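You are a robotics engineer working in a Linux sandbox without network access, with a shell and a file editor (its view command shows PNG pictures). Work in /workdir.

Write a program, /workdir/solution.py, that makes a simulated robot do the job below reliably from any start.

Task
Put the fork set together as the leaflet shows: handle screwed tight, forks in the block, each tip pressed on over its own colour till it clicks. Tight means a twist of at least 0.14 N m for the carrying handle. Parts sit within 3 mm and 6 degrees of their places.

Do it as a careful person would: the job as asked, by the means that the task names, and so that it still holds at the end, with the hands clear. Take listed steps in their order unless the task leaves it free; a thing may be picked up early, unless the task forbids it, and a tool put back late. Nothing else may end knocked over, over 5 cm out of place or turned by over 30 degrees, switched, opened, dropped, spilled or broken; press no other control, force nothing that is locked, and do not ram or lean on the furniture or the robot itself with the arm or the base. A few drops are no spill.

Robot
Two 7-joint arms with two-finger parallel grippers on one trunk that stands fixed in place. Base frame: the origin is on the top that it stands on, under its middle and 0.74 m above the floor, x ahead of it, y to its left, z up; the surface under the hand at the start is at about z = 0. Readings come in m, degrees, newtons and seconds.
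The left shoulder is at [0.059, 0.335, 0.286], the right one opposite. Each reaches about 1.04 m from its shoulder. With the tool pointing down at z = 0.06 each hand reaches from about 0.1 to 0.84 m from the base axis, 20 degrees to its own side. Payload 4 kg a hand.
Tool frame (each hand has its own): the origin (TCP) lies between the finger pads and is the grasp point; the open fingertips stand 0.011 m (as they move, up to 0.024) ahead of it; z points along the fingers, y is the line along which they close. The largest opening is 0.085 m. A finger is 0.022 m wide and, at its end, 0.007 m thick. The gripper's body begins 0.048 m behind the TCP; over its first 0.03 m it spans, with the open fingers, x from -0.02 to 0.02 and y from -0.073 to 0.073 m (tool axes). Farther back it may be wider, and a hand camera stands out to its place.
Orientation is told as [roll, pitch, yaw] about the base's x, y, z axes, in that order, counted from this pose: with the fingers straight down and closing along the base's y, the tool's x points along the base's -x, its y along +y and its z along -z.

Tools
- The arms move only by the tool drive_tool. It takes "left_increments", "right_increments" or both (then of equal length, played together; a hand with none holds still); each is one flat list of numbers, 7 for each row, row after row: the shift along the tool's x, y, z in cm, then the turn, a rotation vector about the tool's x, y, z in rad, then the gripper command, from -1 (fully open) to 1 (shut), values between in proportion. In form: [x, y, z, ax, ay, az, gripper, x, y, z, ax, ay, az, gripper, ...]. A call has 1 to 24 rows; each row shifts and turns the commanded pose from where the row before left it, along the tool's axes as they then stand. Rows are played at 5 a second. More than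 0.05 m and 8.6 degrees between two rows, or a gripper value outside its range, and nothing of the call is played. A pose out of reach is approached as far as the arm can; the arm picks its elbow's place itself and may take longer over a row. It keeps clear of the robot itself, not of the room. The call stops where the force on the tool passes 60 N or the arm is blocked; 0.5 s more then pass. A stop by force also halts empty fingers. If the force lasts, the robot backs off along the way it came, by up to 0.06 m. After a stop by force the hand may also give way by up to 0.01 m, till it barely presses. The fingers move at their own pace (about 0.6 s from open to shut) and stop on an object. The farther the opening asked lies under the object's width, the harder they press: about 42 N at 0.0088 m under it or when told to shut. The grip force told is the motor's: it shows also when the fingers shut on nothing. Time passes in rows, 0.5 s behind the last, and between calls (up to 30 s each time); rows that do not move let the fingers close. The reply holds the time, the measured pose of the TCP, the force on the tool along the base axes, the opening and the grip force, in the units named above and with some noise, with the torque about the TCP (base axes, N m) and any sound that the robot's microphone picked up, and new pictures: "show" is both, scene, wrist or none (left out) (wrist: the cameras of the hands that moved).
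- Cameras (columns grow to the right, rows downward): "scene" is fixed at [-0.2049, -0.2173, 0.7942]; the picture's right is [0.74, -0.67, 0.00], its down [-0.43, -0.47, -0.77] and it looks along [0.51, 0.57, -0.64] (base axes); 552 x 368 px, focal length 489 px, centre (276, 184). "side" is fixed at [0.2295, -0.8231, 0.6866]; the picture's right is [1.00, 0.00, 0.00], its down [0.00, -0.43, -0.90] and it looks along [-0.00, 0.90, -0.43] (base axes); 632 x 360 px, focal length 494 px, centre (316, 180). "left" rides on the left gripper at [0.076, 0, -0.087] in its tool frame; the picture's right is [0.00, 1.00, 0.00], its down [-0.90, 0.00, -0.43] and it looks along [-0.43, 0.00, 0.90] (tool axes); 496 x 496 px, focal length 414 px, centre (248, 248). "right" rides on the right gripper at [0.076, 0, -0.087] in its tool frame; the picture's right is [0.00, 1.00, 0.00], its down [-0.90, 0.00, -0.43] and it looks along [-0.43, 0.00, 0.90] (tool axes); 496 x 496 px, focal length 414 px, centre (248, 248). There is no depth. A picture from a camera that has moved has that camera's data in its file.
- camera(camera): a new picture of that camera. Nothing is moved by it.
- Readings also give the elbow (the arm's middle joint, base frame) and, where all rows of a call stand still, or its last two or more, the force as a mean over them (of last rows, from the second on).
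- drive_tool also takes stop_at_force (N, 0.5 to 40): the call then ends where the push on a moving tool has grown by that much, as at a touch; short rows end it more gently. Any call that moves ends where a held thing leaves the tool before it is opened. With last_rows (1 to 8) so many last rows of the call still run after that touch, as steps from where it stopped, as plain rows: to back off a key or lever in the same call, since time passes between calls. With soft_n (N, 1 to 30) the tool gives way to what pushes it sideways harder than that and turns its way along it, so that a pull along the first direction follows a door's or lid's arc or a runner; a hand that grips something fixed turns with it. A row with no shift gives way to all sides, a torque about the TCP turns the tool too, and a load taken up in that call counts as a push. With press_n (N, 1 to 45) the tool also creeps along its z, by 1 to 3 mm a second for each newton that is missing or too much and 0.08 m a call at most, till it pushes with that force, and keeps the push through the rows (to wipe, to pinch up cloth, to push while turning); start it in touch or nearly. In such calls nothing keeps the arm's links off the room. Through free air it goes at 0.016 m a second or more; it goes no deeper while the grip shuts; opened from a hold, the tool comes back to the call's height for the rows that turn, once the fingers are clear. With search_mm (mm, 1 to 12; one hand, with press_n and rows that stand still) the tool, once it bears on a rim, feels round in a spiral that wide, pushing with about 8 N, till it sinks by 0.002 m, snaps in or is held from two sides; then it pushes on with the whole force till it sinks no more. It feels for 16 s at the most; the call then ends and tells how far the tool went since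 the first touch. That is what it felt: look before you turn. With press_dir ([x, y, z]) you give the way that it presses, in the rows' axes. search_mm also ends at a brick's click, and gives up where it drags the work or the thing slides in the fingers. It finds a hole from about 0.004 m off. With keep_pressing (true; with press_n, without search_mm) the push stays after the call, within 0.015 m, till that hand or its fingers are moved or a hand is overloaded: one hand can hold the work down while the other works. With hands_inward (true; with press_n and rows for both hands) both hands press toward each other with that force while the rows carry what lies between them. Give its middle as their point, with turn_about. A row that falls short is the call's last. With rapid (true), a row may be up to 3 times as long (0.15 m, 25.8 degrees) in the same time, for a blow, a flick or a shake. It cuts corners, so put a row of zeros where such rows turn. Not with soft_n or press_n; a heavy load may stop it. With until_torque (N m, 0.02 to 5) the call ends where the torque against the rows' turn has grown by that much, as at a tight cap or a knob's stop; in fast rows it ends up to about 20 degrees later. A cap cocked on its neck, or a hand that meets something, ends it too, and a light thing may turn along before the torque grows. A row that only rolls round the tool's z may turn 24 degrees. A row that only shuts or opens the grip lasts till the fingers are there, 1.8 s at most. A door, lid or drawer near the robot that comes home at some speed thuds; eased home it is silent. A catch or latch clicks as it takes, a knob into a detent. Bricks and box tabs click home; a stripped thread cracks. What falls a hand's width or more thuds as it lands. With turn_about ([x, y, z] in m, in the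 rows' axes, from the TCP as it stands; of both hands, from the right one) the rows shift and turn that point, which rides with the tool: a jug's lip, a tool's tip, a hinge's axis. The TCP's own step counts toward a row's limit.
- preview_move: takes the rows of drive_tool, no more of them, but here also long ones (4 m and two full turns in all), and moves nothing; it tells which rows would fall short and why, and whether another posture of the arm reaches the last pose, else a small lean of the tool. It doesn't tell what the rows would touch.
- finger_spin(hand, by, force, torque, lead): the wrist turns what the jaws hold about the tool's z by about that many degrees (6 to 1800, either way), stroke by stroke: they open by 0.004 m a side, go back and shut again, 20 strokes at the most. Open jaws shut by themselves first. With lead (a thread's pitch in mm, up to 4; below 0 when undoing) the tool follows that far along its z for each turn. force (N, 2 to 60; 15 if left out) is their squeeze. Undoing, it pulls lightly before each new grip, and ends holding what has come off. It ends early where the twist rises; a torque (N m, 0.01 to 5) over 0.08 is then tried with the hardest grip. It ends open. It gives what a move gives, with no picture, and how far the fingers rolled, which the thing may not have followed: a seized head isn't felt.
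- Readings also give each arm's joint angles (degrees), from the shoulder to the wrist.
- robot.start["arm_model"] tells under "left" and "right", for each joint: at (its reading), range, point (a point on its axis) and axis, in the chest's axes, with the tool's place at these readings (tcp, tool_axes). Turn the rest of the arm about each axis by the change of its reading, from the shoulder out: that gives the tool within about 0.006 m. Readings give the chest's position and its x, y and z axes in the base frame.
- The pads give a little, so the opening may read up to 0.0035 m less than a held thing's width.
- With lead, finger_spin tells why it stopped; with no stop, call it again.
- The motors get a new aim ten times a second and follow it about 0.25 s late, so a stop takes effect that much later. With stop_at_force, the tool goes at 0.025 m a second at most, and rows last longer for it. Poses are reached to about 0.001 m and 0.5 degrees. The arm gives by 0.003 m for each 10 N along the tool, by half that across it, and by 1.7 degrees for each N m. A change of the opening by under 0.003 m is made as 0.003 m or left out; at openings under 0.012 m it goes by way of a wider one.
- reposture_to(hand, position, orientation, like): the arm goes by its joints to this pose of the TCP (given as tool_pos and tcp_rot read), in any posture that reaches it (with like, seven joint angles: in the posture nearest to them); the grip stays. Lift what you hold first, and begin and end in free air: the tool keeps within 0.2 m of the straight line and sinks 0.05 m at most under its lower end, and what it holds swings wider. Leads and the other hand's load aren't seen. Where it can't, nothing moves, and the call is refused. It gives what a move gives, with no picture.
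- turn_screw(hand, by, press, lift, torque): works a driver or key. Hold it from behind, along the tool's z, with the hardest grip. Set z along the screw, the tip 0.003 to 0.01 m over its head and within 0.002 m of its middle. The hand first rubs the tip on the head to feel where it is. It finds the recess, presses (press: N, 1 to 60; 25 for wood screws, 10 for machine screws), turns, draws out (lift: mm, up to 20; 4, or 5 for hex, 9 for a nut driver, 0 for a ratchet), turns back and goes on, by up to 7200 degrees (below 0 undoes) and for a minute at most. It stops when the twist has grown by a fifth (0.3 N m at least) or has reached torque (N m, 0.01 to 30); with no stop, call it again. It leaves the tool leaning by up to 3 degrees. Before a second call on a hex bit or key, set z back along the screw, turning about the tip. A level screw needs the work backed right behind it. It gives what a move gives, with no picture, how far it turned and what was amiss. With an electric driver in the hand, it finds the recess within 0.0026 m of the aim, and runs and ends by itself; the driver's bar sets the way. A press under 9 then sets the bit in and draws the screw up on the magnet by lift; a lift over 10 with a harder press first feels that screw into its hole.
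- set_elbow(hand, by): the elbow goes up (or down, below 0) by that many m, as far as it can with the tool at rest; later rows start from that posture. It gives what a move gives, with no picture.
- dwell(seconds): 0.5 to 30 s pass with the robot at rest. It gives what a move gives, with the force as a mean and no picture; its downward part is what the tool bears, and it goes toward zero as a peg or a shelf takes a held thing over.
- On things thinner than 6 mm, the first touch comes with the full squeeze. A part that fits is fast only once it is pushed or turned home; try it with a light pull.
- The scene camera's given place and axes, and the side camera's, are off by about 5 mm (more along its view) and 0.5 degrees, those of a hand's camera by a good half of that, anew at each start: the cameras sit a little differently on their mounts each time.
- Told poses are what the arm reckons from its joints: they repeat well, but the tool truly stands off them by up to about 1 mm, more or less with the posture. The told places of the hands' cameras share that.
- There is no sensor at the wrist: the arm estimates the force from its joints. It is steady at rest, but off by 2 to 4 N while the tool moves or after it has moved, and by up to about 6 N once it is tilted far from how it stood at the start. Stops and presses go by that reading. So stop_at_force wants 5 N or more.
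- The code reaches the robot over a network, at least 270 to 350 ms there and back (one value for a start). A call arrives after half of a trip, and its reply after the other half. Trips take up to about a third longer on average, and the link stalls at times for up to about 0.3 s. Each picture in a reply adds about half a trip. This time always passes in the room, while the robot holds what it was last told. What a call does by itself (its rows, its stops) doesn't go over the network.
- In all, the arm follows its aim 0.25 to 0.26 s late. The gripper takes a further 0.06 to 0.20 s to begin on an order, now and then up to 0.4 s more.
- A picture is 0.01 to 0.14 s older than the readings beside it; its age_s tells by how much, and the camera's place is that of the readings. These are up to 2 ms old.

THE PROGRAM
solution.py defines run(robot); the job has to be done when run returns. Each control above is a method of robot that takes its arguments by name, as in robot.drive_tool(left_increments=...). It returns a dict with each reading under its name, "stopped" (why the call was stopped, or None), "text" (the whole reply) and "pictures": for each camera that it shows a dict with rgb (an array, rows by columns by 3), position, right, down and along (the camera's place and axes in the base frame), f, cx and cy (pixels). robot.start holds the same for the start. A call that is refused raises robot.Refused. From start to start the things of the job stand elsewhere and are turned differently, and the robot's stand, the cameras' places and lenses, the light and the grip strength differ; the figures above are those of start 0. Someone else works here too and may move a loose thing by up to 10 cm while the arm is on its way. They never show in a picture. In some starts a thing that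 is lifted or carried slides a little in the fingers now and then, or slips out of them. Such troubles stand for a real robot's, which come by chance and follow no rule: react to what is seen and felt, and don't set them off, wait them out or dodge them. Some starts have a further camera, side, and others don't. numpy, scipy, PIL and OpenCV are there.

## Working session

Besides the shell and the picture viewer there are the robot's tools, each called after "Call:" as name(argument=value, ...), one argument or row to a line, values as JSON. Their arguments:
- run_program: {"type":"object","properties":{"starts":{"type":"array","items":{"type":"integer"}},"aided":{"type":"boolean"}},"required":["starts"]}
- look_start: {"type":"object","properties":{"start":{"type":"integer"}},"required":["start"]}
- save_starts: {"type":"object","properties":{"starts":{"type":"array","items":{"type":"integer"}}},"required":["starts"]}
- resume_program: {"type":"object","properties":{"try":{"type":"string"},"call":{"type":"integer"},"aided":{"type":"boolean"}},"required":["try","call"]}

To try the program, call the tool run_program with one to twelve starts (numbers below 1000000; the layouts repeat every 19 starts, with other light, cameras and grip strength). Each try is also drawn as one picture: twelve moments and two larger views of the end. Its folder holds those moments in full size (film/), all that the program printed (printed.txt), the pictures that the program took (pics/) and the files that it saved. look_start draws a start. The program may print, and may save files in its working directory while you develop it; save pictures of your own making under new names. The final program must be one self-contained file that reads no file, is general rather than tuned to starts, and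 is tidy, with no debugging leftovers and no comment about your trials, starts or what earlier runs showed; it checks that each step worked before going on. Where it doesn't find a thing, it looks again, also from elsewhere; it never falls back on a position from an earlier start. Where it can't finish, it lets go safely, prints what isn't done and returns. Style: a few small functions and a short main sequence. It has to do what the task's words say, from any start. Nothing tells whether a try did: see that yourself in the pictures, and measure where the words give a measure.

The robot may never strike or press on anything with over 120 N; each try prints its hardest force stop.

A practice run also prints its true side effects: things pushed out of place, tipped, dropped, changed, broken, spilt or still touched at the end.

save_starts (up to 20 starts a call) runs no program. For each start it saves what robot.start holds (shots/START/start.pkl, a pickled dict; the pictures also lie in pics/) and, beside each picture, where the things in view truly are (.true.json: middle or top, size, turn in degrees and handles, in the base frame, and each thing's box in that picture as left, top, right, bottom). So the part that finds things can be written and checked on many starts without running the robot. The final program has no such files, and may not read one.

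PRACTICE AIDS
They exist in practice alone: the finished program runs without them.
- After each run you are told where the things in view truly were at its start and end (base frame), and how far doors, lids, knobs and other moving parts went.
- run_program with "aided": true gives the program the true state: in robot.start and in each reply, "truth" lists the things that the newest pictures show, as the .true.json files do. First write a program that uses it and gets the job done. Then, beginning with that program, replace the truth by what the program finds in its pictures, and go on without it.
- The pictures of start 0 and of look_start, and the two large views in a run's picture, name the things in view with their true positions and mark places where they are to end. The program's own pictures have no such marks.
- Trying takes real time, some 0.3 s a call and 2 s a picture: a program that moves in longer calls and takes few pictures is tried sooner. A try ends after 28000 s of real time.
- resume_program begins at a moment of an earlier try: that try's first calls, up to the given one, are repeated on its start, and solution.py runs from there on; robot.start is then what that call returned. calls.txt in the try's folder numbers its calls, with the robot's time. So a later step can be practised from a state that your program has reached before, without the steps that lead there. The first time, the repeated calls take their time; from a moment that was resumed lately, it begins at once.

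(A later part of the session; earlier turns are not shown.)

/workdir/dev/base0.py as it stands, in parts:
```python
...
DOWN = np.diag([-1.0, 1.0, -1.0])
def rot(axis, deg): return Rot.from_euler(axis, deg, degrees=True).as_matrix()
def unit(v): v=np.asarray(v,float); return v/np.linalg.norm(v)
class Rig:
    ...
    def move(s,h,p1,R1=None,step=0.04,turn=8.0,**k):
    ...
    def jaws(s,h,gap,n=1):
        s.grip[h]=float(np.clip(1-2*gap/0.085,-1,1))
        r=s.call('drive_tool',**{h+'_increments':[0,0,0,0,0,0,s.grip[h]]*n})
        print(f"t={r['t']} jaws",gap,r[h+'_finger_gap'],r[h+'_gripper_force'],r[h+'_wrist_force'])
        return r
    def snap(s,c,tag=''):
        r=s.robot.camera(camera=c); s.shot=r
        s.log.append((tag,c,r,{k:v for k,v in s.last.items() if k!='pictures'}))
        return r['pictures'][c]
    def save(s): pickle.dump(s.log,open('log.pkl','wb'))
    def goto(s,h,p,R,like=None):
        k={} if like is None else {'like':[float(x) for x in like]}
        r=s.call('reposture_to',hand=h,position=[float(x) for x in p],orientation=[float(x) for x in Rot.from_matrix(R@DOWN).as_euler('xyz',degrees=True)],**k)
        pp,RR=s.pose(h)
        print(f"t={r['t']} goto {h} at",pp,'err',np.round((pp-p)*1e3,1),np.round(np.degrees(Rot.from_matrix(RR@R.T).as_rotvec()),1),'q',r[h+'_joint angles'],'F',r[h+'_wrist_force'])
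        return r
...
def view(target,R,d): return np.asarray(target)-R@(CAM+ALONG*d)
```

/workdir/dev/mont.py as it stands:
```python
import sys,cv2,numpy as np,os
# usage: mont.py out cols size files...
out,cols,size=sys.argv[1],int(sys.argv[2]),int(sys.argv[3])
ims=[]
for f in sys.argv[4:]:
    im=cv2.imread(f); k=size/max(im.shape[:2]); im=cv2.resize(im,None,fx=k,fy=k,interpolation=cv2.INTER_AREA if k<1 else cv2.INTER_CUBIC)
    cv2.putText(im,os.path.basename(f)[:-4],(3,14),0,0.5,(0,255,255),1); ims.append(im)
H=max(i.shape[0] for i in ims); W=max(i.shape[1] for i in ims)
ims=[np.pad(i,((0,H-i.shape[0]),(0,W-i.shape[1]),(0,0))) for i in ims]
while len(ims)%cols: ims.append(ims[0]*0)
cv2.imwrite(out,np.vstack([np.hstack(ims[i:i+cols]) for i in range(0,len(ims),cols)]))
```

```bash
cd /workdir; cat > dev/kin0.py <<'E'
class Kin:
    def __init__(s, start, h):
        m=start['arm_model'][h]; c=np.array(start['chest position']); A=np.array(start['chest axes'])
        s.at=np.array(m['at']); s.lo,s.hi=np.array(m['range']).T
        s.point=np.array(m['point'])@A+c; s.axis=np.array([unit(a) for a in m['axis']])@A
        s.tcp=np.array(m['tcp'])@A+c; s.R=(np.array(m['tool_axes'])@A).T
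    def fk(s,q):
        turns=Rot.from_rotvec(s.axis*np.radians(q-s.at)[:,None]).as_matrix()
        R,t=np.eye(3),np.zeros(3); P=[];A=[]
        for T,p,a in zip(turns,s.point,s.axis):
            P.append(R@p+t);A.append(R@a)
            t=t+R@(p-T@p);R=R@T
        return R@s.tcp+t,R@s.R,np.array(P),np.array(A)
    def ik(s,p,R,q3=0.0):
        _,R0,P0,A0=s.fk(np.zeros(7)); sg=np.sign(A0[:,2]+A0[:,1])
        W=p-R[:,2]*np.linalg.norm(s.tcp-s.point[5]); d=W-P0[1]
        a,b,c=P0[3,2]-P0[1,2],P0[5,2]-P0[3,2],np.linalg.norm(d)
        if not abs(a-b)<c<a+b: return []
        q=np.zeros(7); q[0]=sg[0]*np.degrees(np.arctan2(d[1],d[0])); q[2]=q3
        q[1]=np.degrees(np.arccos(d[2]/c)-np.arccos((a*a+c*c-b*b)/(2*a*c))); q[3]=180-np.degrees(np.arccos((a*a+b*b-c*c)/(2*a*b)))
        for _ in range(20):
            _,Rq,P,A=s.fk(q); e=W-P[5]
            if np.linalg.norm(e)<2e-4: break
            J=np.cross(A,P[5]-P)[[0,1,3]].T
            q[[0,1,3]]+=np.clip(np.degrees(np.linalg.solve(J.T@J+1e-5*np.eye(3),J.T@e)),-20,20)
        else: return []
        F=Rq@R0.T
        e=Rot.from_matrix(F.T@R@R0.T).as_euler('ZYZ',degrees=True); out=[]
        for w in (e,e*[1,-1,1]+[180,0,180]):
            qq=q.copy(); qq[4:]=(w*sg[4:]+180)%360-180; out.append(qq)
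        return out
    def margin(s,q): return min((q-s.lo).min(),(s.hi-q).min())
def go(g,h,p,R,q3=0,flip=None):
    k=Kin(g.robot.start,h) if 'arm_model' in g.robot.start else Kin(pickle.load(open('/workdir/shots/0/start.pkl','rb')),h)
    p=np.asarray(p,float); qs=k.ik(p,R,q3); q0=np.array(g.last[h+'_joint angles'])
    q=qs[flip] if flip is not None else min(qs,key=lambda q:np.abs(q-q0).max()+1000*(k.margin(q)<3))
    print('   like',np.round(q,1))
    try: return g.goto(h,p,R,q)
    except g.robot.Refused as e: print('REFUSED',e)
E
cat > dev/t1.py <<'E'
st=pickle.load(open('shots/0/start.pkl','rb'))
np.set_printoptions(precision=4,suppress=True,linewidth=150)
for h in('left','right'):
    k=Kin(st,h); p,R,P,A=k.fk(np.zeros(7)); print(p,R,np.c_[P,A],sep='\n')
k=Kin(st,'left')
print(k.fk(np.array([17.8, 48.9, 116.7, 95.6, -44.6, 105.7, -175.5]))[0],'vs [0.351  0.5497 0.3298]')
np.set_printoptions(precision=0)
for bx,by in[(0.3,-0.065),(0.4,-0.065),(0.3,0.235),(0.35,0.285),(0.4,0.335)]:
  for dy in(0.13,0.05,-0.13):
    for az in (0,180):
        R=rot('z',az)@rot('y',-60)@DOWN
        o=[]
        for z in(0.36,0.22):
            qs=k.ik(np.array([bx+0.01,by+dy,z]),R)
            o.append(str(qs[0]) if qs else 'none')
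        print(bx,by,dy,az,*o)
E
cat dev/base0.py dev/kin0.py dev/t1.py | python3 -
```

```text
[0.06   0.3288 1.3303]
[[-1. -0. -0.]
 [ 0. -1.  0.]
 [-0.  0.  1.]]
[[ 0.0599  0.3301  0.1574  0.      0.     -1.    ]
 [ 0.0599  0.3355  0.2857 -0.      1.      0.    ]
 [ 0.0599  0.3418  0.4961 -0.0001 -0.      1.    ]
 [ 0.0599  0.3355  0.7065 -0.      1.      0.    ]
 [ 0.0599  0.3291  0.9149 -0.     -0.      1.    ]
 [ 0.0599  0.3289  1.0208  0.0001  1.      0.    ]
 [ 0.0599  0.3288  1.1882 -0.      0.      1.    ]]
[ 0.0599 -0.3286  1.3304]
[[-1.     -0.0002 -0.0001]
 [ 0.0002 -1.     -0.    ]
 [-0.0001 -0.      1.    ]]
[[ 0.0599 -0.3299  0.1574  0.      0.      1.    ]
 [ 0.0599 -0.3353  0.2857  0.      1.      0.    ]
 [ 0.0598 -0.3416  0.4961 -0.0001  0.     -1.    ]
 [ 0.0599 -0.3353  0.7065  0.0001  1.      0.    ]
 [ 0.0598 -0.3289  0.9149  0.      0.     -1.    ]
 [ 0.0598 -0.3287  1.0209  0.0002  1.      0.    ]
 [ 0.0599 -0.3285  1.1884  0.0001  0.     -1.    ]]
[0.351  0.5497 0.33  ] vs [0.351  0.5497 0.3298]
0.3 -0.065 0.13 0 [ 94.   2.   0. 125.  64.  75.  55.] [ 94.  23.   0. 138.  76.  63.  21.]
0.3 -0.065 0.13 180 [ 27.  42.   0.  64. -30. 127. -33.] [ 27.  50.   0.  74. -25. 110. -23.]
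0.3 -0.065 0.05 0 [ 93.  12.   0. 113.  63.  75.  57.] [ 93.  29.   0. 124.  73.  65.  30.]
0.3 -0.065 0.05 180 [ 34.  48.   0.  52. -38. 129. -44.] [ 34.  55.   0.  63. -31. 113. -32.]
0.3 -0.065 -0.13 0 [92. 34.  0. 79. 61. 80. 69.] [92. 44.  0. 88. 66. 71. 51.]
0.3 -0.065 -0.13 180 none none
0.4 -0.065 0.13 0 [ 73.   4.   0. 124.  74.  59.  62.] [ 73.  24.   0. 136.  95.  56.  23.]
0.4 -0.065 0.13 180 [ 23.  58.   0.  30. -35. 144. -42.] [ 23.  63.   0.  46. -25. 126. -27.]
0.4 -0.065 0.05 0 [ 76.  13.   0. 112.  71.  63.  63.] [ 76.  29.   0. 122.  86.  58.  33.]
0.4 -0.065 0.05 180 none [ 29.  71.   0.  28. -34. 132. -40.]
0.4 -0.065 -0.13 0 [81. 35.  0. 77. 64. 72. 75.] [81. 45.  0. 87. 72. 64. 55.]
0.4 -0.065 -0.13 180 none none
0.3 0.235 0.13 0 [-119.  -38.    0.  147.  -51.  103.  -58.] none
0.3 0.235 0.13 180 [ -4.  33.   0.  80.   4. 127.   5.] [ -4.  44.   0.  90.   4. 107.   3.]
0.3 0.235 0.05 0 [110. -36.   0. 147.  55.  96.  62.] none
0.3 0.235 0.05 180 [  5.  33.   0.  80.  -5. 127.  -6.] [  5.  44.   0.  89.  -4. 107.  -4.]
0.3 0.235 -0.13 0 [ 94.  -3.   0. 131.  63.  75.  55.] [ 94.  21.   0. 145.  78.  62.  16.]
0.3 0.235 -0.13 180 [ 23.  39.   0.  69. -25. 127. -28.] [ 23.  48.   0.  79. -21. 109. -20.]
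0.35 0.285 0.13 0 [-70. -26.   0. 144. -70.  60. -73.] [ -70.   17.    0.  169. -113.   62.    7.]
0.35 0.285 0.13 180 [ -9.  41.   0.  66.  10. 132.  11.] [ -9.  49.   0.  76.   8. 114.   8.]
0.35 0.285 0.05 0 [ -11.  -39.    0.  147.  -37.   16. -139.] none
0.35 0.285 0.05 180 [ -1.  40.   0.  68.   1. 132.   1.] [ -1.  49.   0.  78.   1. 113.   1.]
0.35 0.285 -0.13 0 [ 79. -10.   0. 136.  70.  65.  61.] [ 79.  18.   0. 153.  96.  59.  10.]
0.35 0.285 -0.13 180 [ 17.  43.   0.  61. -20. 133. -23.] [ 17.  52.   0.  71. -16. 115. -16.]
0.4 0.335 0.13 0 [-59. -14.   0. 139. -78.  49. -68.] [ -59.   17.    0.  157. -118.   57.   -6.]
0.4 0.335 0.13 180 [-12.  50.   0.  48.  17. 140.  20.] [-12.  57.   0.  60.  13. 122.  13.]
0.4 0.335 0.05 0 [-34. -25.   0. 144. -80.  30. -83.] [ -34.   17.    0.  167. -147.   64.    3.]
0.4 0.335 0.05 180 [ -5.  48.   0.  52.   7. 140.   8.] [ -5.  55.   0.  64.   5. 121.   5.]
0.4 0.335 -0.13 0 [ 56. -15.   0. 139.  79.  47.  69.] [ 56.  17.   0. 158. 121.  57.   5.]
0.4 0.335 -0.13 180 [ 11.  49.   0.  49. -15. 140. -18.] [ 11.  56.   0.  61. -12. 122. -12.]
```

```bash
cd /workdir; cat > dev/e2.py <<'E'
def run(robot):
    g=Rig(robot)
    R=rot('z',180)@DOWN
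    go(g,'right',[0.35,-0.2,0.35],R); print(g.last['text'][-400:])
    go(g,'left',[0.33,0.58,0.3],R); g.snap('left','rack')
    Rv=rot('z',180)@rot('y',25)@DOWN
    g.move('left',view([0.40,0.6,0.03],Rv,0.17),Rv); g.snap('left','fork handles')
    g.move('left',view([0.28,0.6,0.03],Rv,0.17),Rv); g.snap('left','prongs')
    g.move('left',[0.3,0.55,0.3],R)
    g.move('left',view([0.36,0.35,0.15],R,0.17),R); g.snap('left','holes')
    g.move('left',view([0.36,0.285,0.15],R,0.30),R); g.snap('left','top')
    for az in(90,-90):
        Ra=rot('z',az)@DOWN
        go(g,'left',view([0.36,0.285,0.15],Ra,0.30),Ra); g.snap('left','top')
    # look at the left gripper with the right camera
    go(g,'left',[0.42,0.1,0.3],R)
    Ro=rot('z',90)@rot('y',-64.5)@DOWN
    go(g,'right',view([0.44,0.1,0.40],Ro,0.35),Ro); g.snap('right','gripper side')
    go(g,'left',[0.42,0.1,0.3],rot('z',90)@DOWN); g.snap('right','gripper front')
    g.jaws('left',0.03); g.snap('right','gripper front 30')
    g.jaws('left',0.014); g.snap('right','gripper front 14'); g.snap('left','own 14')
    g.jaws('left',0.05);g.jaws('left',0.0);g.jaws('left',0.02);g.jaws('left',0.07)
    g.save()
E
cat dev/base0.py dev/kin0.py dev/e2.py > solution.py
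```

```text
(no output)
```

Call:
run_program(
  starts=[0],
  aided=true,
)

```text
start 0: the program ran to its end; ended at 71 s after 30 calls; force stops 0; side effects: none; picture: runs/003_start0/film.png
truly, at the start (base frame, m): dipping fork middle [0.343, 0.723, 0.03], turned -90.0 degrees; dipping fork middle [0.343, 0.682, 0.03], turned -90.0 degrees; dipping fork middle [0.343, 0.641, 0.03], turned -90.0 degrees; dipping fork middle [0.343, 0.6, 0.03], turned -90.0 degrees; dipping fork middle [0.343, 0.559, 0.03], turned -90.0 degrees; dipping fork middle [0.343, 0.518, 0.03], turned -90.0 degrees; carrying handle middle [0.35, 0.051, 0.016], turned 113.0 degrees; red fork tip middle [0.454, 0.293, 0.009], turned 132.0 degrees; yellow fork tip middle [0.137, 0.236, 0.009], turned 27.0 degrees; green fork tip middle [0.233, 0.328, 0.009], turned 78.0 degrees; blue fork tip middle [0.268, 0.453, 0.009], turned -146.0 degrees; white fork tip middle [0.245, 0.371, 0.009], turned -101.0 degrees; purple fork tip middle [0.269, 0.072, 0.009], turned -126.0 degrees; bouillon cube middle [0.431, -0.058, 0.02], turned -108.0 degrees; fork block middle [0.35, 0.285, 0.081], turned -90.0 degrees; small shallot middle [0.371, -0.058, 0.02], turned -115.0 degrees
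truly, at the end (base frame, m): dipping fork middle [0.343, 0.723, 0.03], turned -90.0 degrees; dipping fork middle [0.343, 0.682, 0.03], turned -90.0 degrees; dipping fork middle [0.343, 0.641, 0.03], turned -90.0 degrees; dipping fork middle [0.343, 0.6, 0.03], turned -90.0 degrees; dipping fork middle [0.343, 0.559, 0.03], turned -90.0 degrees; dipping fork middle [0.343, 0.518, 0.03], turned -90.0 degrees; carrying handle middle [0.35, 0.051, 0.016], turned 113.0 degrees; red fork tip middle [0.454, 0.293, 0.009], turned 132.0 degrees; yellow fork tip middle [0.137, 0.236, 0.009], turned 27.0 degrees; green fork tip middle [0.233, 0.328, 0.009], turned 78.0 degrees; blue fork tip middle [0.268, 0.453, 0.009], turned -146.0 degrees; white fork tip middle [0.245, 0.371, 0.009], turned -101.0 degrees; purple fork tip middle [0.269, 0.072, 0.009], turned -126.0 degrees; fork block middle [0.35, 0.285, 0.081], turned -90.0 degrees; bouillon cube middle [0.431, -0.058, 0.02], turned -108.0 degrees; small shallot middle [0.371, -0.058, 0.02], turned -115.0 degrees
 0.1, 0.9]
right_torque: [0.01, -0.02, -0.04]
right_finger_gap: 0.0851
right_gripper_force: 0.0
right_joint angles: [29.2, 0.7, 5.3, 97.9, 0.0, 81.3, -23.8]
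right_elbow: [0.067, -0.332, 0.7071]
chest position: [-0.0001, 0.0001, 0.2857]
chest axes: [[1.0, 0.0, 0.0], [0.0, 1.0, 0.0], [0.0, 0.0, 1.0]]
   like [-43.    9.2   0.   97.7  -0.   73.1  43. ]
t=19.7 goto left at [0.3301 0.5801 0.3   ] err [0.1 0.1 0. ] [-0.   0.2  0.3] q [-42.5, 9.3, 0.4, 97.7, 0.1, 73.1, 42.7] F [0.5, 1.7, 1.4]
t=22.4 left at [0.3703 0.6    0.0896] err [1.  0.  0.6] [-0.  -0.2 -0.4] q [-77.7, 31.4, -27.9, 127.5, -34.7, 11.4, 88.9] F [-0.2, -1.4, 3.0] gap 0.0851
t=24.5 left at [0.2487 0.5985 0.0889] err [-0.6 -1.5 -0.1] [-0.2 -0.1  0.1] q [-105.9, 30.4, -36.6, 135.9, -29.3, 13.6, 102.4] F [2.2, -1.2, -1.1] gap 0.0851
t=27.1 left at [0.2997 0.5504 0.3001] err [-0.3  0.4  0.1] [0.5 0.  0.1] q [-51.0, 3.7, -9.0, 104.2, 1.0, 71.9, 41.6] F [0.6, 0.4, -0.1] gap 0.0851
t=29.2 left at [0.3574 0.3491 0.217 ] err [ 0.3 -0.9  0.5] [-0.2  0.2  0. ] q [-27.0, 6.7, -25.1, 118.4, 3.3, 55.8, 0.2] F [-0.8, 2.8, 1.9] gap 0.0851
t=31.3 left at [0.4117 0.2845 0.3343] err [-1.3 -0.5  0.4] [-0.2  0.1  0.1] q [-17.8, 8.0, -28.6, 93.9, 3.7, 79.1, -11.4] F [-0.7, 1.2, -0.2] gap 0.0851
   like [ 17.9   1.    0.  100.5  -0.   78.4  72.1]
t=37.1 goto left at [0.3599 0.2317 0.3337] err [-0.1 -0.3 -0.2] [ 0.1  0.1 -0.2] q [12.1, 1.3, -5.9, 100.3, 0.2, 78.5, 72.1] F [-0.1, 0.4, 0.1]
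   like [ -1.7  -1.1   0.  102.6  -0.   78.4 -88.3]
t=46.6 goto left at [0.3598 0.3376 0.3337] err [-0.2 -0.4 -0.2] [-0.1 -0.1  0. ] q [1.7, -1.2, 3.4, 102.8, 0.0, 78.3, -88.3] F [-0.6, 0.1, 1.9]
   like [ 32.4  17.    0.   87.5  -0.   75.5 -32.4]
t=50.9 goto left at [0.4203 0.0999 0.2998] err [ 0.3 -0.1 -0.2] [0.2 0.1 0.2] q [30.9, 17.2, -2.1, 87.3, 0.7, 75.7, -33.3] F [0.3, 1.7, -1.1]
   like [-13.2  14.2   0.  100.  -61.5  90.7 -62.6]
t=55.0 goto right at [ 0.4403 -0.1385  0.4311] err [ 0.3  0.3 -0.3] [ 0.2 -0.   0.1] q [-11.2, 14.3, 2.6, 100.2, -62.0, 91.3, -62.0] F [0.3, -2.3, -2.2]
   like [32.4 17.   0.  87.5 -0.  75.5 57.6]
t=61.0 goto left at [0.4201 0.0997 0.2996] err [ 0.1 -0.3 -0.4] [ 0.1 -0.1 -0. ] q [30.9, 17.0, -2.1, 87.6, 0.7, 75.4, 56.9] F [-0.7, 0.8, 1.9]
t=62.8 jaws 0.03 0.0299 0.1 [-0.7, 0.7, 2.0]
t=64.5 jaws 0.014 0.0141 0.1 [-0.8, 0.7, 1.9]
t=66.9 jaws 0.05 0.0499 0.1 [-0.8, 0.7, 2.0]
t=68.5 jaws 0.0 0.0 30.6 [-0.7, 0.8, 1.9]
t=69.7 jaws 0.02 0.02 0.0 [-0.9, 0.7, 1.9]
t=71.3 jaws 0.07 0.0704 0.1 [-0.8, 0.7, 1.9]
```

```bash
cd /workdir; d=$(ls -d runs/* | tail -1); cut -c1-250 $d/printed.txt; python3 dev/mont.py view/a.jpg 4 450 $(ls $d/pics/*.png | grep -v /000)
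```

```text
   like [ 23.9   0.9   0.   97.7   0.   81.4 -23.9]
t=8.8 goto right at [ 0.3494 -0.2002  0.35  ] err [-0.6 -0.2  0. ] [ 0.  -0.1  0.1] q [29.2, 0.7, 5.3, 97.9, 0.0, 81.3, -23.8] F [-0.8, 0.1, 0.9]
]
right_tool_pos: [0.3494, -0.2002, 0.35]
right_tcp_rot: [0.0, 0.1, -179.9]
right_wrist_force: [-0.8, 0.1, 0.9]
right_torque: [0.01, -0.02, -0.04]
right_finger_gap: 0.0851
right_gripper_force: 0.0
right_joint angles: [29.2, 0.7, 5.3, 97.9, 0.0, 81.3, -23.8]
right_elbow: [0.067, -0.332, 0.7071]
chest position: [-0.0001, 0.0001, 0.2857]
chest axes: [[1.0, 0.0, 0.0], [0.0, 1.0, 0.0], [0.0, 0.0, 1.0]]
   like [-43.    9.2   0.   97.7  -0.   73.1  43. ]
t=19.7 goto left at [0.3301 0.5801 0.3   ] err [0.1 0.1 0. ] [-0.   0.2  0.3] q [-42.5, 9.3, 0.4, 97.7, 0.1, 73.1, 42.7] F [0.5, 1.7, 1.4]
t=22.4 left at [0.3703 0.6    0.0896] err [1.  0.  0.6] [-0.  -0.2 -0.4] q [-77.7, 31.4, -27.9, 127.5, -34.7, 11.4, 88.9] F [-0.2, -1.4, 3.0] gap 0.0851
t=24.5 left at [0.2487 0.5985 0.0889] err [-0.6 -1.5 -0.1] [-0.2 -0.1  0.1] q [-105.9, 30.4, -36.6, 135.9, -29.3, 13.6, 102.4] F [2.2, -1.2, -1.1] gap 0.0851
t=27.1 left at [0.2997 0.5504 0.3001] err [-0.3  0.4  0.1] [0.5 0.  0.1] q [-51.0, 3.7, -9.0, 104.2, 1.0, 71.9, 41.6] F [0.6, 0.4, -0.1] gap 0.0851
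t=29.2 left at [0.3574 0.3491 0.217 ] err [ 0.3 -0.9  0.5] [-0.2  0.2  0. ] q [-27.0, 6.7, -25.1, 118.4, 3.3, 55.8, 0.2] F [-0.8, 2.8, 1.9] gap 0.0851
t=31.3 left at [0.4117 0.2845 0.3343] err [-1.3 -0.5  0.4] [-0.2  0.1  0.1] q [-17.8, 8.0, -28.6, 93.9, 3.7, 79.1, -11.4] F [-0.7, 1.2, -0.2] gap 0.0851
   like [ 17.9   1.    0.  100.5  -0.   78.4  72.1]
t=37.1 goto left at [0.3599 0.2317 0.3337] err [-0.1 -0.3 -0.2] [ 0.1  0.1 -0.2] q [12.1, 1.3, -5.9, 100.3, 0.2, 78.5, 72.1] F [-0.1, 0.4, 0.1]
   like [ -1.7  -1.1   0.  102.6  -0.   78.4 -88.3]
t=46.6 goto left at [0.3598 0.3376 0.3337] err [-0.2 -0.4 -0.2] [-0.1 -0.1  0. ] q [1.7, -1.2, 3.4, 102.8, 0.0, 78.3, -88.3] F [-0.6, 0.1, 1.9]
   like [ 32.4  17.    0.   87.5  -0.   75.5 -32.4]
t=50.9 goto left at [0.4203 0.0999 0.2998] err [ 0.3 -0.1 -0.2] [0.2 0.1 0.2] q [30.9, 17.2, -2.1, 87.3, 0.7, 75.7, -33.3] F [0.3, 1.7, -1.1]
   like [-13.2  14.2   0.  100.  -61.5  90.7 -62.6]
t=55.0 goto right at [ 0.4403 -0.1385  0.4311] err [ 0.3  0.3 -0.3] [ 0.2 -0.   0.1] q [-11.2, 14.3, 2.6, 100.2, -62.0, 91.3, -62.0] F [0.3, -2.3, -2.2]
   like [32.4 17.   0.  87.5 -0.  75.5 57.6]
t=61.0 goto left at [0.4201 0.0997 0.2996] err [ 0.1 -0.3 -0.4] [ 0.1 -0.1 -0. ] q [30.9, 17.0, -2.1, 87.6, 0.7, 75.4, 56.9] F [-0.7, 0.8, 1.9]
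t=62.8 jaws 0.03 0.0299 0.1 [-0.7, 0.7, 2.0]
t=64.5 jaws 0.014 0.0141 0.1 [-0.8, 0.7, 1.9]
t=66.9 jaws 0.05 0.0499 0.1 [-0.8, 0.7, 2.0]
t=68.5 jaws 0.0 0.0 30.6 [-0.7, 0.8, 1.9]
t=69.7 jaws 0.02 0.02 0.0 [-0.9, 0.7, 1.9]
t=71.3 jaws 0.07 0.0704 0.1 [-0.8, 0.7, 1.9]
```

View /workdir/view/a.jpg

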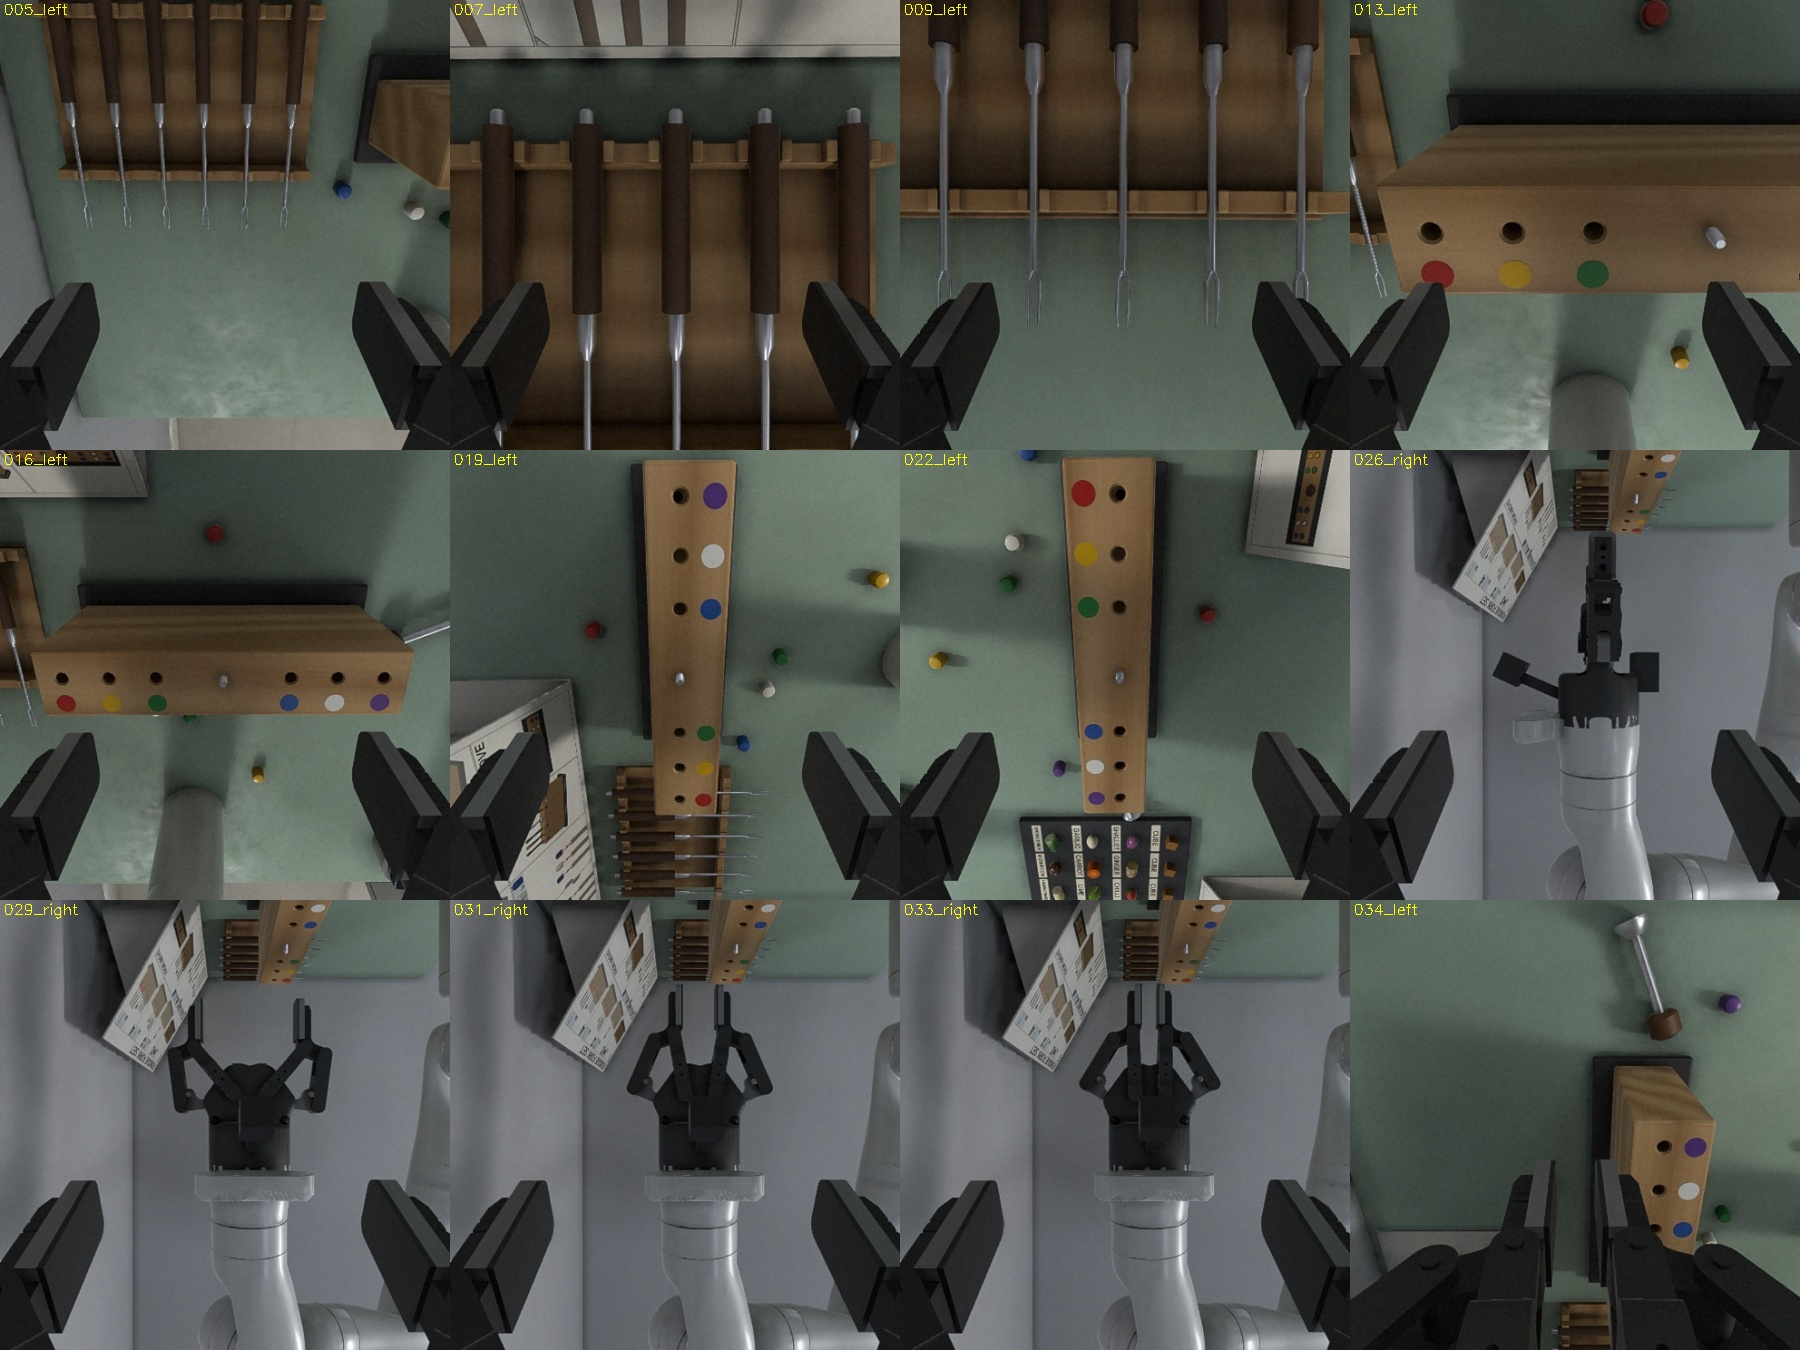

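```bash
cd /workdir; cat > dev/m1.py <<'E'
from scipy.optimize import least_squares
np.set_printoptions(precision=2,suppress=True,linewidth=150)
L=pickle.load(open('runs/003_start0/log.pkl','rb'))
def cam(p,x=np.zeros(6)):
    R=np.c_[p['right'],p['down'],p['along']]; R=Rot.from_matrix(R).as_matrix()
    return p['position']+R@x[:3],R@Rot.from_rotvec(x[3:6]).as_matrix()
def proj(p,X,x=np.zeros(6)):
    c,R=cam(p,x); v=(X-c)@R; return v[...,:2]/v[...,2:]*p['f']+[p['cx']-.5,p['cy']-.5]
for t,c,r,st in L[:9]:
    p=r['pictures'][c]; cc,R=cam(p); Rt=rot('xyz',st[c+'_tcp_rot'])@DOWN
    print(t,(cc-st[c+'_tool_pos'])@Rt*1e3,Rot.from_matrix(Rt.T@R).as_euler('zyx',degrees=True),p['age_s'])
pics=[r['pictures'][c] for t,c,r,_ in L if t in('top','holes','own 14')]
ys=np.array([.131,.093,.055,-.055,-.093,-.131])
X0=np.array([[0.35-0.021,0.285+y,0.15] for y in ys]+[[0.35,0.285+y,0.15] for y in ys])
def patch(p,C,u,v,w,h,res,x=np.zeros(6)):
    a,b=np.meshgrid(np.arange(-w,w+res/2,res),np.arange(-h,h+res/2,res))
    X=C+a[...,None]*u+b[...,None]*v; m=proj(p,X,x).astype(np.float32)
    return cv2.remap(p['rgb'],m,None,cv2.INTER_CUBIC),X
obs=[]
for i,p in enumerate(pics):
    for j,X in enumerate(X0[:6]):
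        if i==0 and j not in(1,2): continue
        if i==4 and j<3: continue
        C=X.copy()
        for it in range(3):
            im,G=patch(p,C,np.array([1,0,0]),np.array([0,1,0]),.012,.012,.0002)
            im=im.astype(float); ref=np.median(im[50:70,50:70].reshape(-1,3),0); wood=np.median(im[:6,50:].reshape(-1,3),0)
            m=(np.linalg.norm(im-ref,axis=2)<np.linalg.norm(ref-wood)*.5).astype(np.uint8)
            n,lab=cv2.connectedComponents(m); m=lab==lab[60,60]; C=G[m].mean(0)
        d=2*np.sqrt(m.sum()/np.pi)*.2
        print(i,j,(C-[.35,.285,.15])*1e3,round(d,1))
        if 13<d<16.5: obs.append((i,j,proj(p,C)))
def res(z):
    X=z[6:].reshape(-1,3)
    return np.r_[np.concatenate([proj(pics[i],X[j],z[:6])-u for i,j,u in obs]),z[:3]/.003*.3,z[3:6]/.005*.3]
s=least_squares(res,np.r_[np.zeros(6),X0[:6].ravel()])
print(s.x[:3]*1e3,np.degrees(s.x[3:6]));print((s.x[6:].reshape(-1,3)-[.35,.285,.15])*1e3);print(s.fun)
x=s.x[:6]
def grid(im,res,w,h):
    im=im[:,:,::-1].copy(); im=np.clip(im*1.5,0,255).astype(np.uint8)
    for a in np.arange(-w,w+1e-6,.01):
        u=int(round((a+w)/res)); cv2.line(im,(u,0),(u,8),(0,255,255)); cv2.putText(im,f'{a*1e3:.0f}',(u-8,20),0,.35,(0,255,255))
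        for b in np.arange(-h,h+1e-6,.01): cv2.circle(im,(u,int(round((b+h)/res))),1,(0,255,255))
    return im
P={t:r['pictures'][c] for t,c,r,_ in L}
ex,ey,ez=np.eye(3)
o=[grid(patch(P[t],np.array([.343,.6,.03]),ex,-ey,.12,.02,.00015,x)[0],.00015,.12,.02) for t in('fork handles','prongs')]
o.append(grid(patch(P['holes'],np.array([.35,.365,.15]),ey,ex,.12,.04,.00015,x)[0],.00015,.12,.04))
cv2.imwrite('view/a.jpg',np.vstack(o))
o=[grid(patch(P[t],np.array([.42,.1,.37]),ex,-ez,.11,.12,.0005)[0],.0005,.11,.12) for t in('gripper side','gripper front','gripper front 30','gripper front 14')]
cv2.imwrite('view/b.jpg',np.hstack(o))
E
cat dev/base0.py dev/m1.py | python3 -
```

```text
rack [ 77.01  -1.1  -85.37] [ 90.01 -25.41  -0.01] 0.055
fork handles [ 75.75  -1.02 -85.59] [ 89.94 -25.43  -0.05] 0.055
prongs [ 77.03  -1.79 -84.51] [ 89.9  -25.61  -0.14] 0.036
holes [ 76.9   -1.1  -85.07] [ 89.97 -25.41  -0.1 ] 0.053
top [ 77.35  -1.47 -85.14] [ 90.04 -25.49  -0.05] 0.03
top [ 75.15  -0.81 -85.23] [ 89.96 -25.41  -0.05] 0.038
top [ 77.35   1.15 -85.53] [ 90.01 -25.49   0.02] 0.05
gripper side [ 76.41  -0.16 -86.99] [ 89.96 -25.41   0.01] 0.04
gripper front [ 76.53  -0.57 -87.26] [ 89.96 -25.4   -0.09] 0.048
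0 1 [-14.67  93.36  -0.  ] 15.4
0 2 [-14.47  56.2   -0.  ] 15.7
1 0 [-15.81 130.73  -0.  ] 16.0
1 1 [-15.75  93.27  -0.  ] 15.5
1 2 [-15.61  55.59  -0.  ] 15.7
1 3 [-15.42 -52.96  -0.  ] 15.7
1 4 [-15.62 -90.53  -0.  ] 16.0
1 5 [ -15.29 -127.91   -0.  ] 15.7
2 0 [-16.36 130.66  -0.  ] 16.0
2 1 [-16.31  93.19  -0.  ] 15.4
2 2 [-16.19  55.33  -0.  ] 15.7
2 3 [-16.05 -53.38  -0.  ] 15.5
2 4 [-16.06 -90.85  -0.  ] 15.9
2 5 [ -15.93 -128.31   -0.  ] 15.6
3 0 [-15.7  131.01  -0.  ] 15.7
3 1 [-15.65  93.54  -0.  ] 15.4
3 2 [-15.67  56.02  -0.  ] 15.6
3 3 [-15.63 -52.7   -0.  ] 15.6
3 4 [-15.76 -90.59  -0.  ] 16.1
3 5 [ -15.55 -127.95   -0.  ] 15.8
4 3 [-14.93 -55.54  -0.  ] 15.7
4 4 [-15.   -92.87  -0.  ] 15.9
4 5 [ -14.71 -130.6    -0.  ] 15.7
[-0.86 -0.12  0.13] [ 0.3   0.12 -0.02]
[[ -16.56  132.49   -4.81]
 [ -16.41   94.5    -4.63]
 [ -16.35   56.39   -4.83]
 [ -16.15  -53.67   -4.83]
 [ -16.15  -91.71   -4.54]
 [ -15.99 -129.76   -4.88]]
[ 0.04  0.06  0.    0.09  0.16 -0.02  0.17  0.01  0.16 -0.02  0.1   0.02  0.1  -0.02  0.04 -0.03 -0.13  0.11 -0.19  0.05 -0.12  0.   -0.08  0.02
 -0.02  0.09 -0.08  0.11 -0.08 -0.06 -0.05 -0.15  0.01 -0.14 -0.05 -0.08 -0.01 -0.04 -0.1   0.05  0.03  0.01  0.05 -0.03  0.04 -0.08 -0.09 -0.01
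  0.01  0.31  0.13 -0.02]
```

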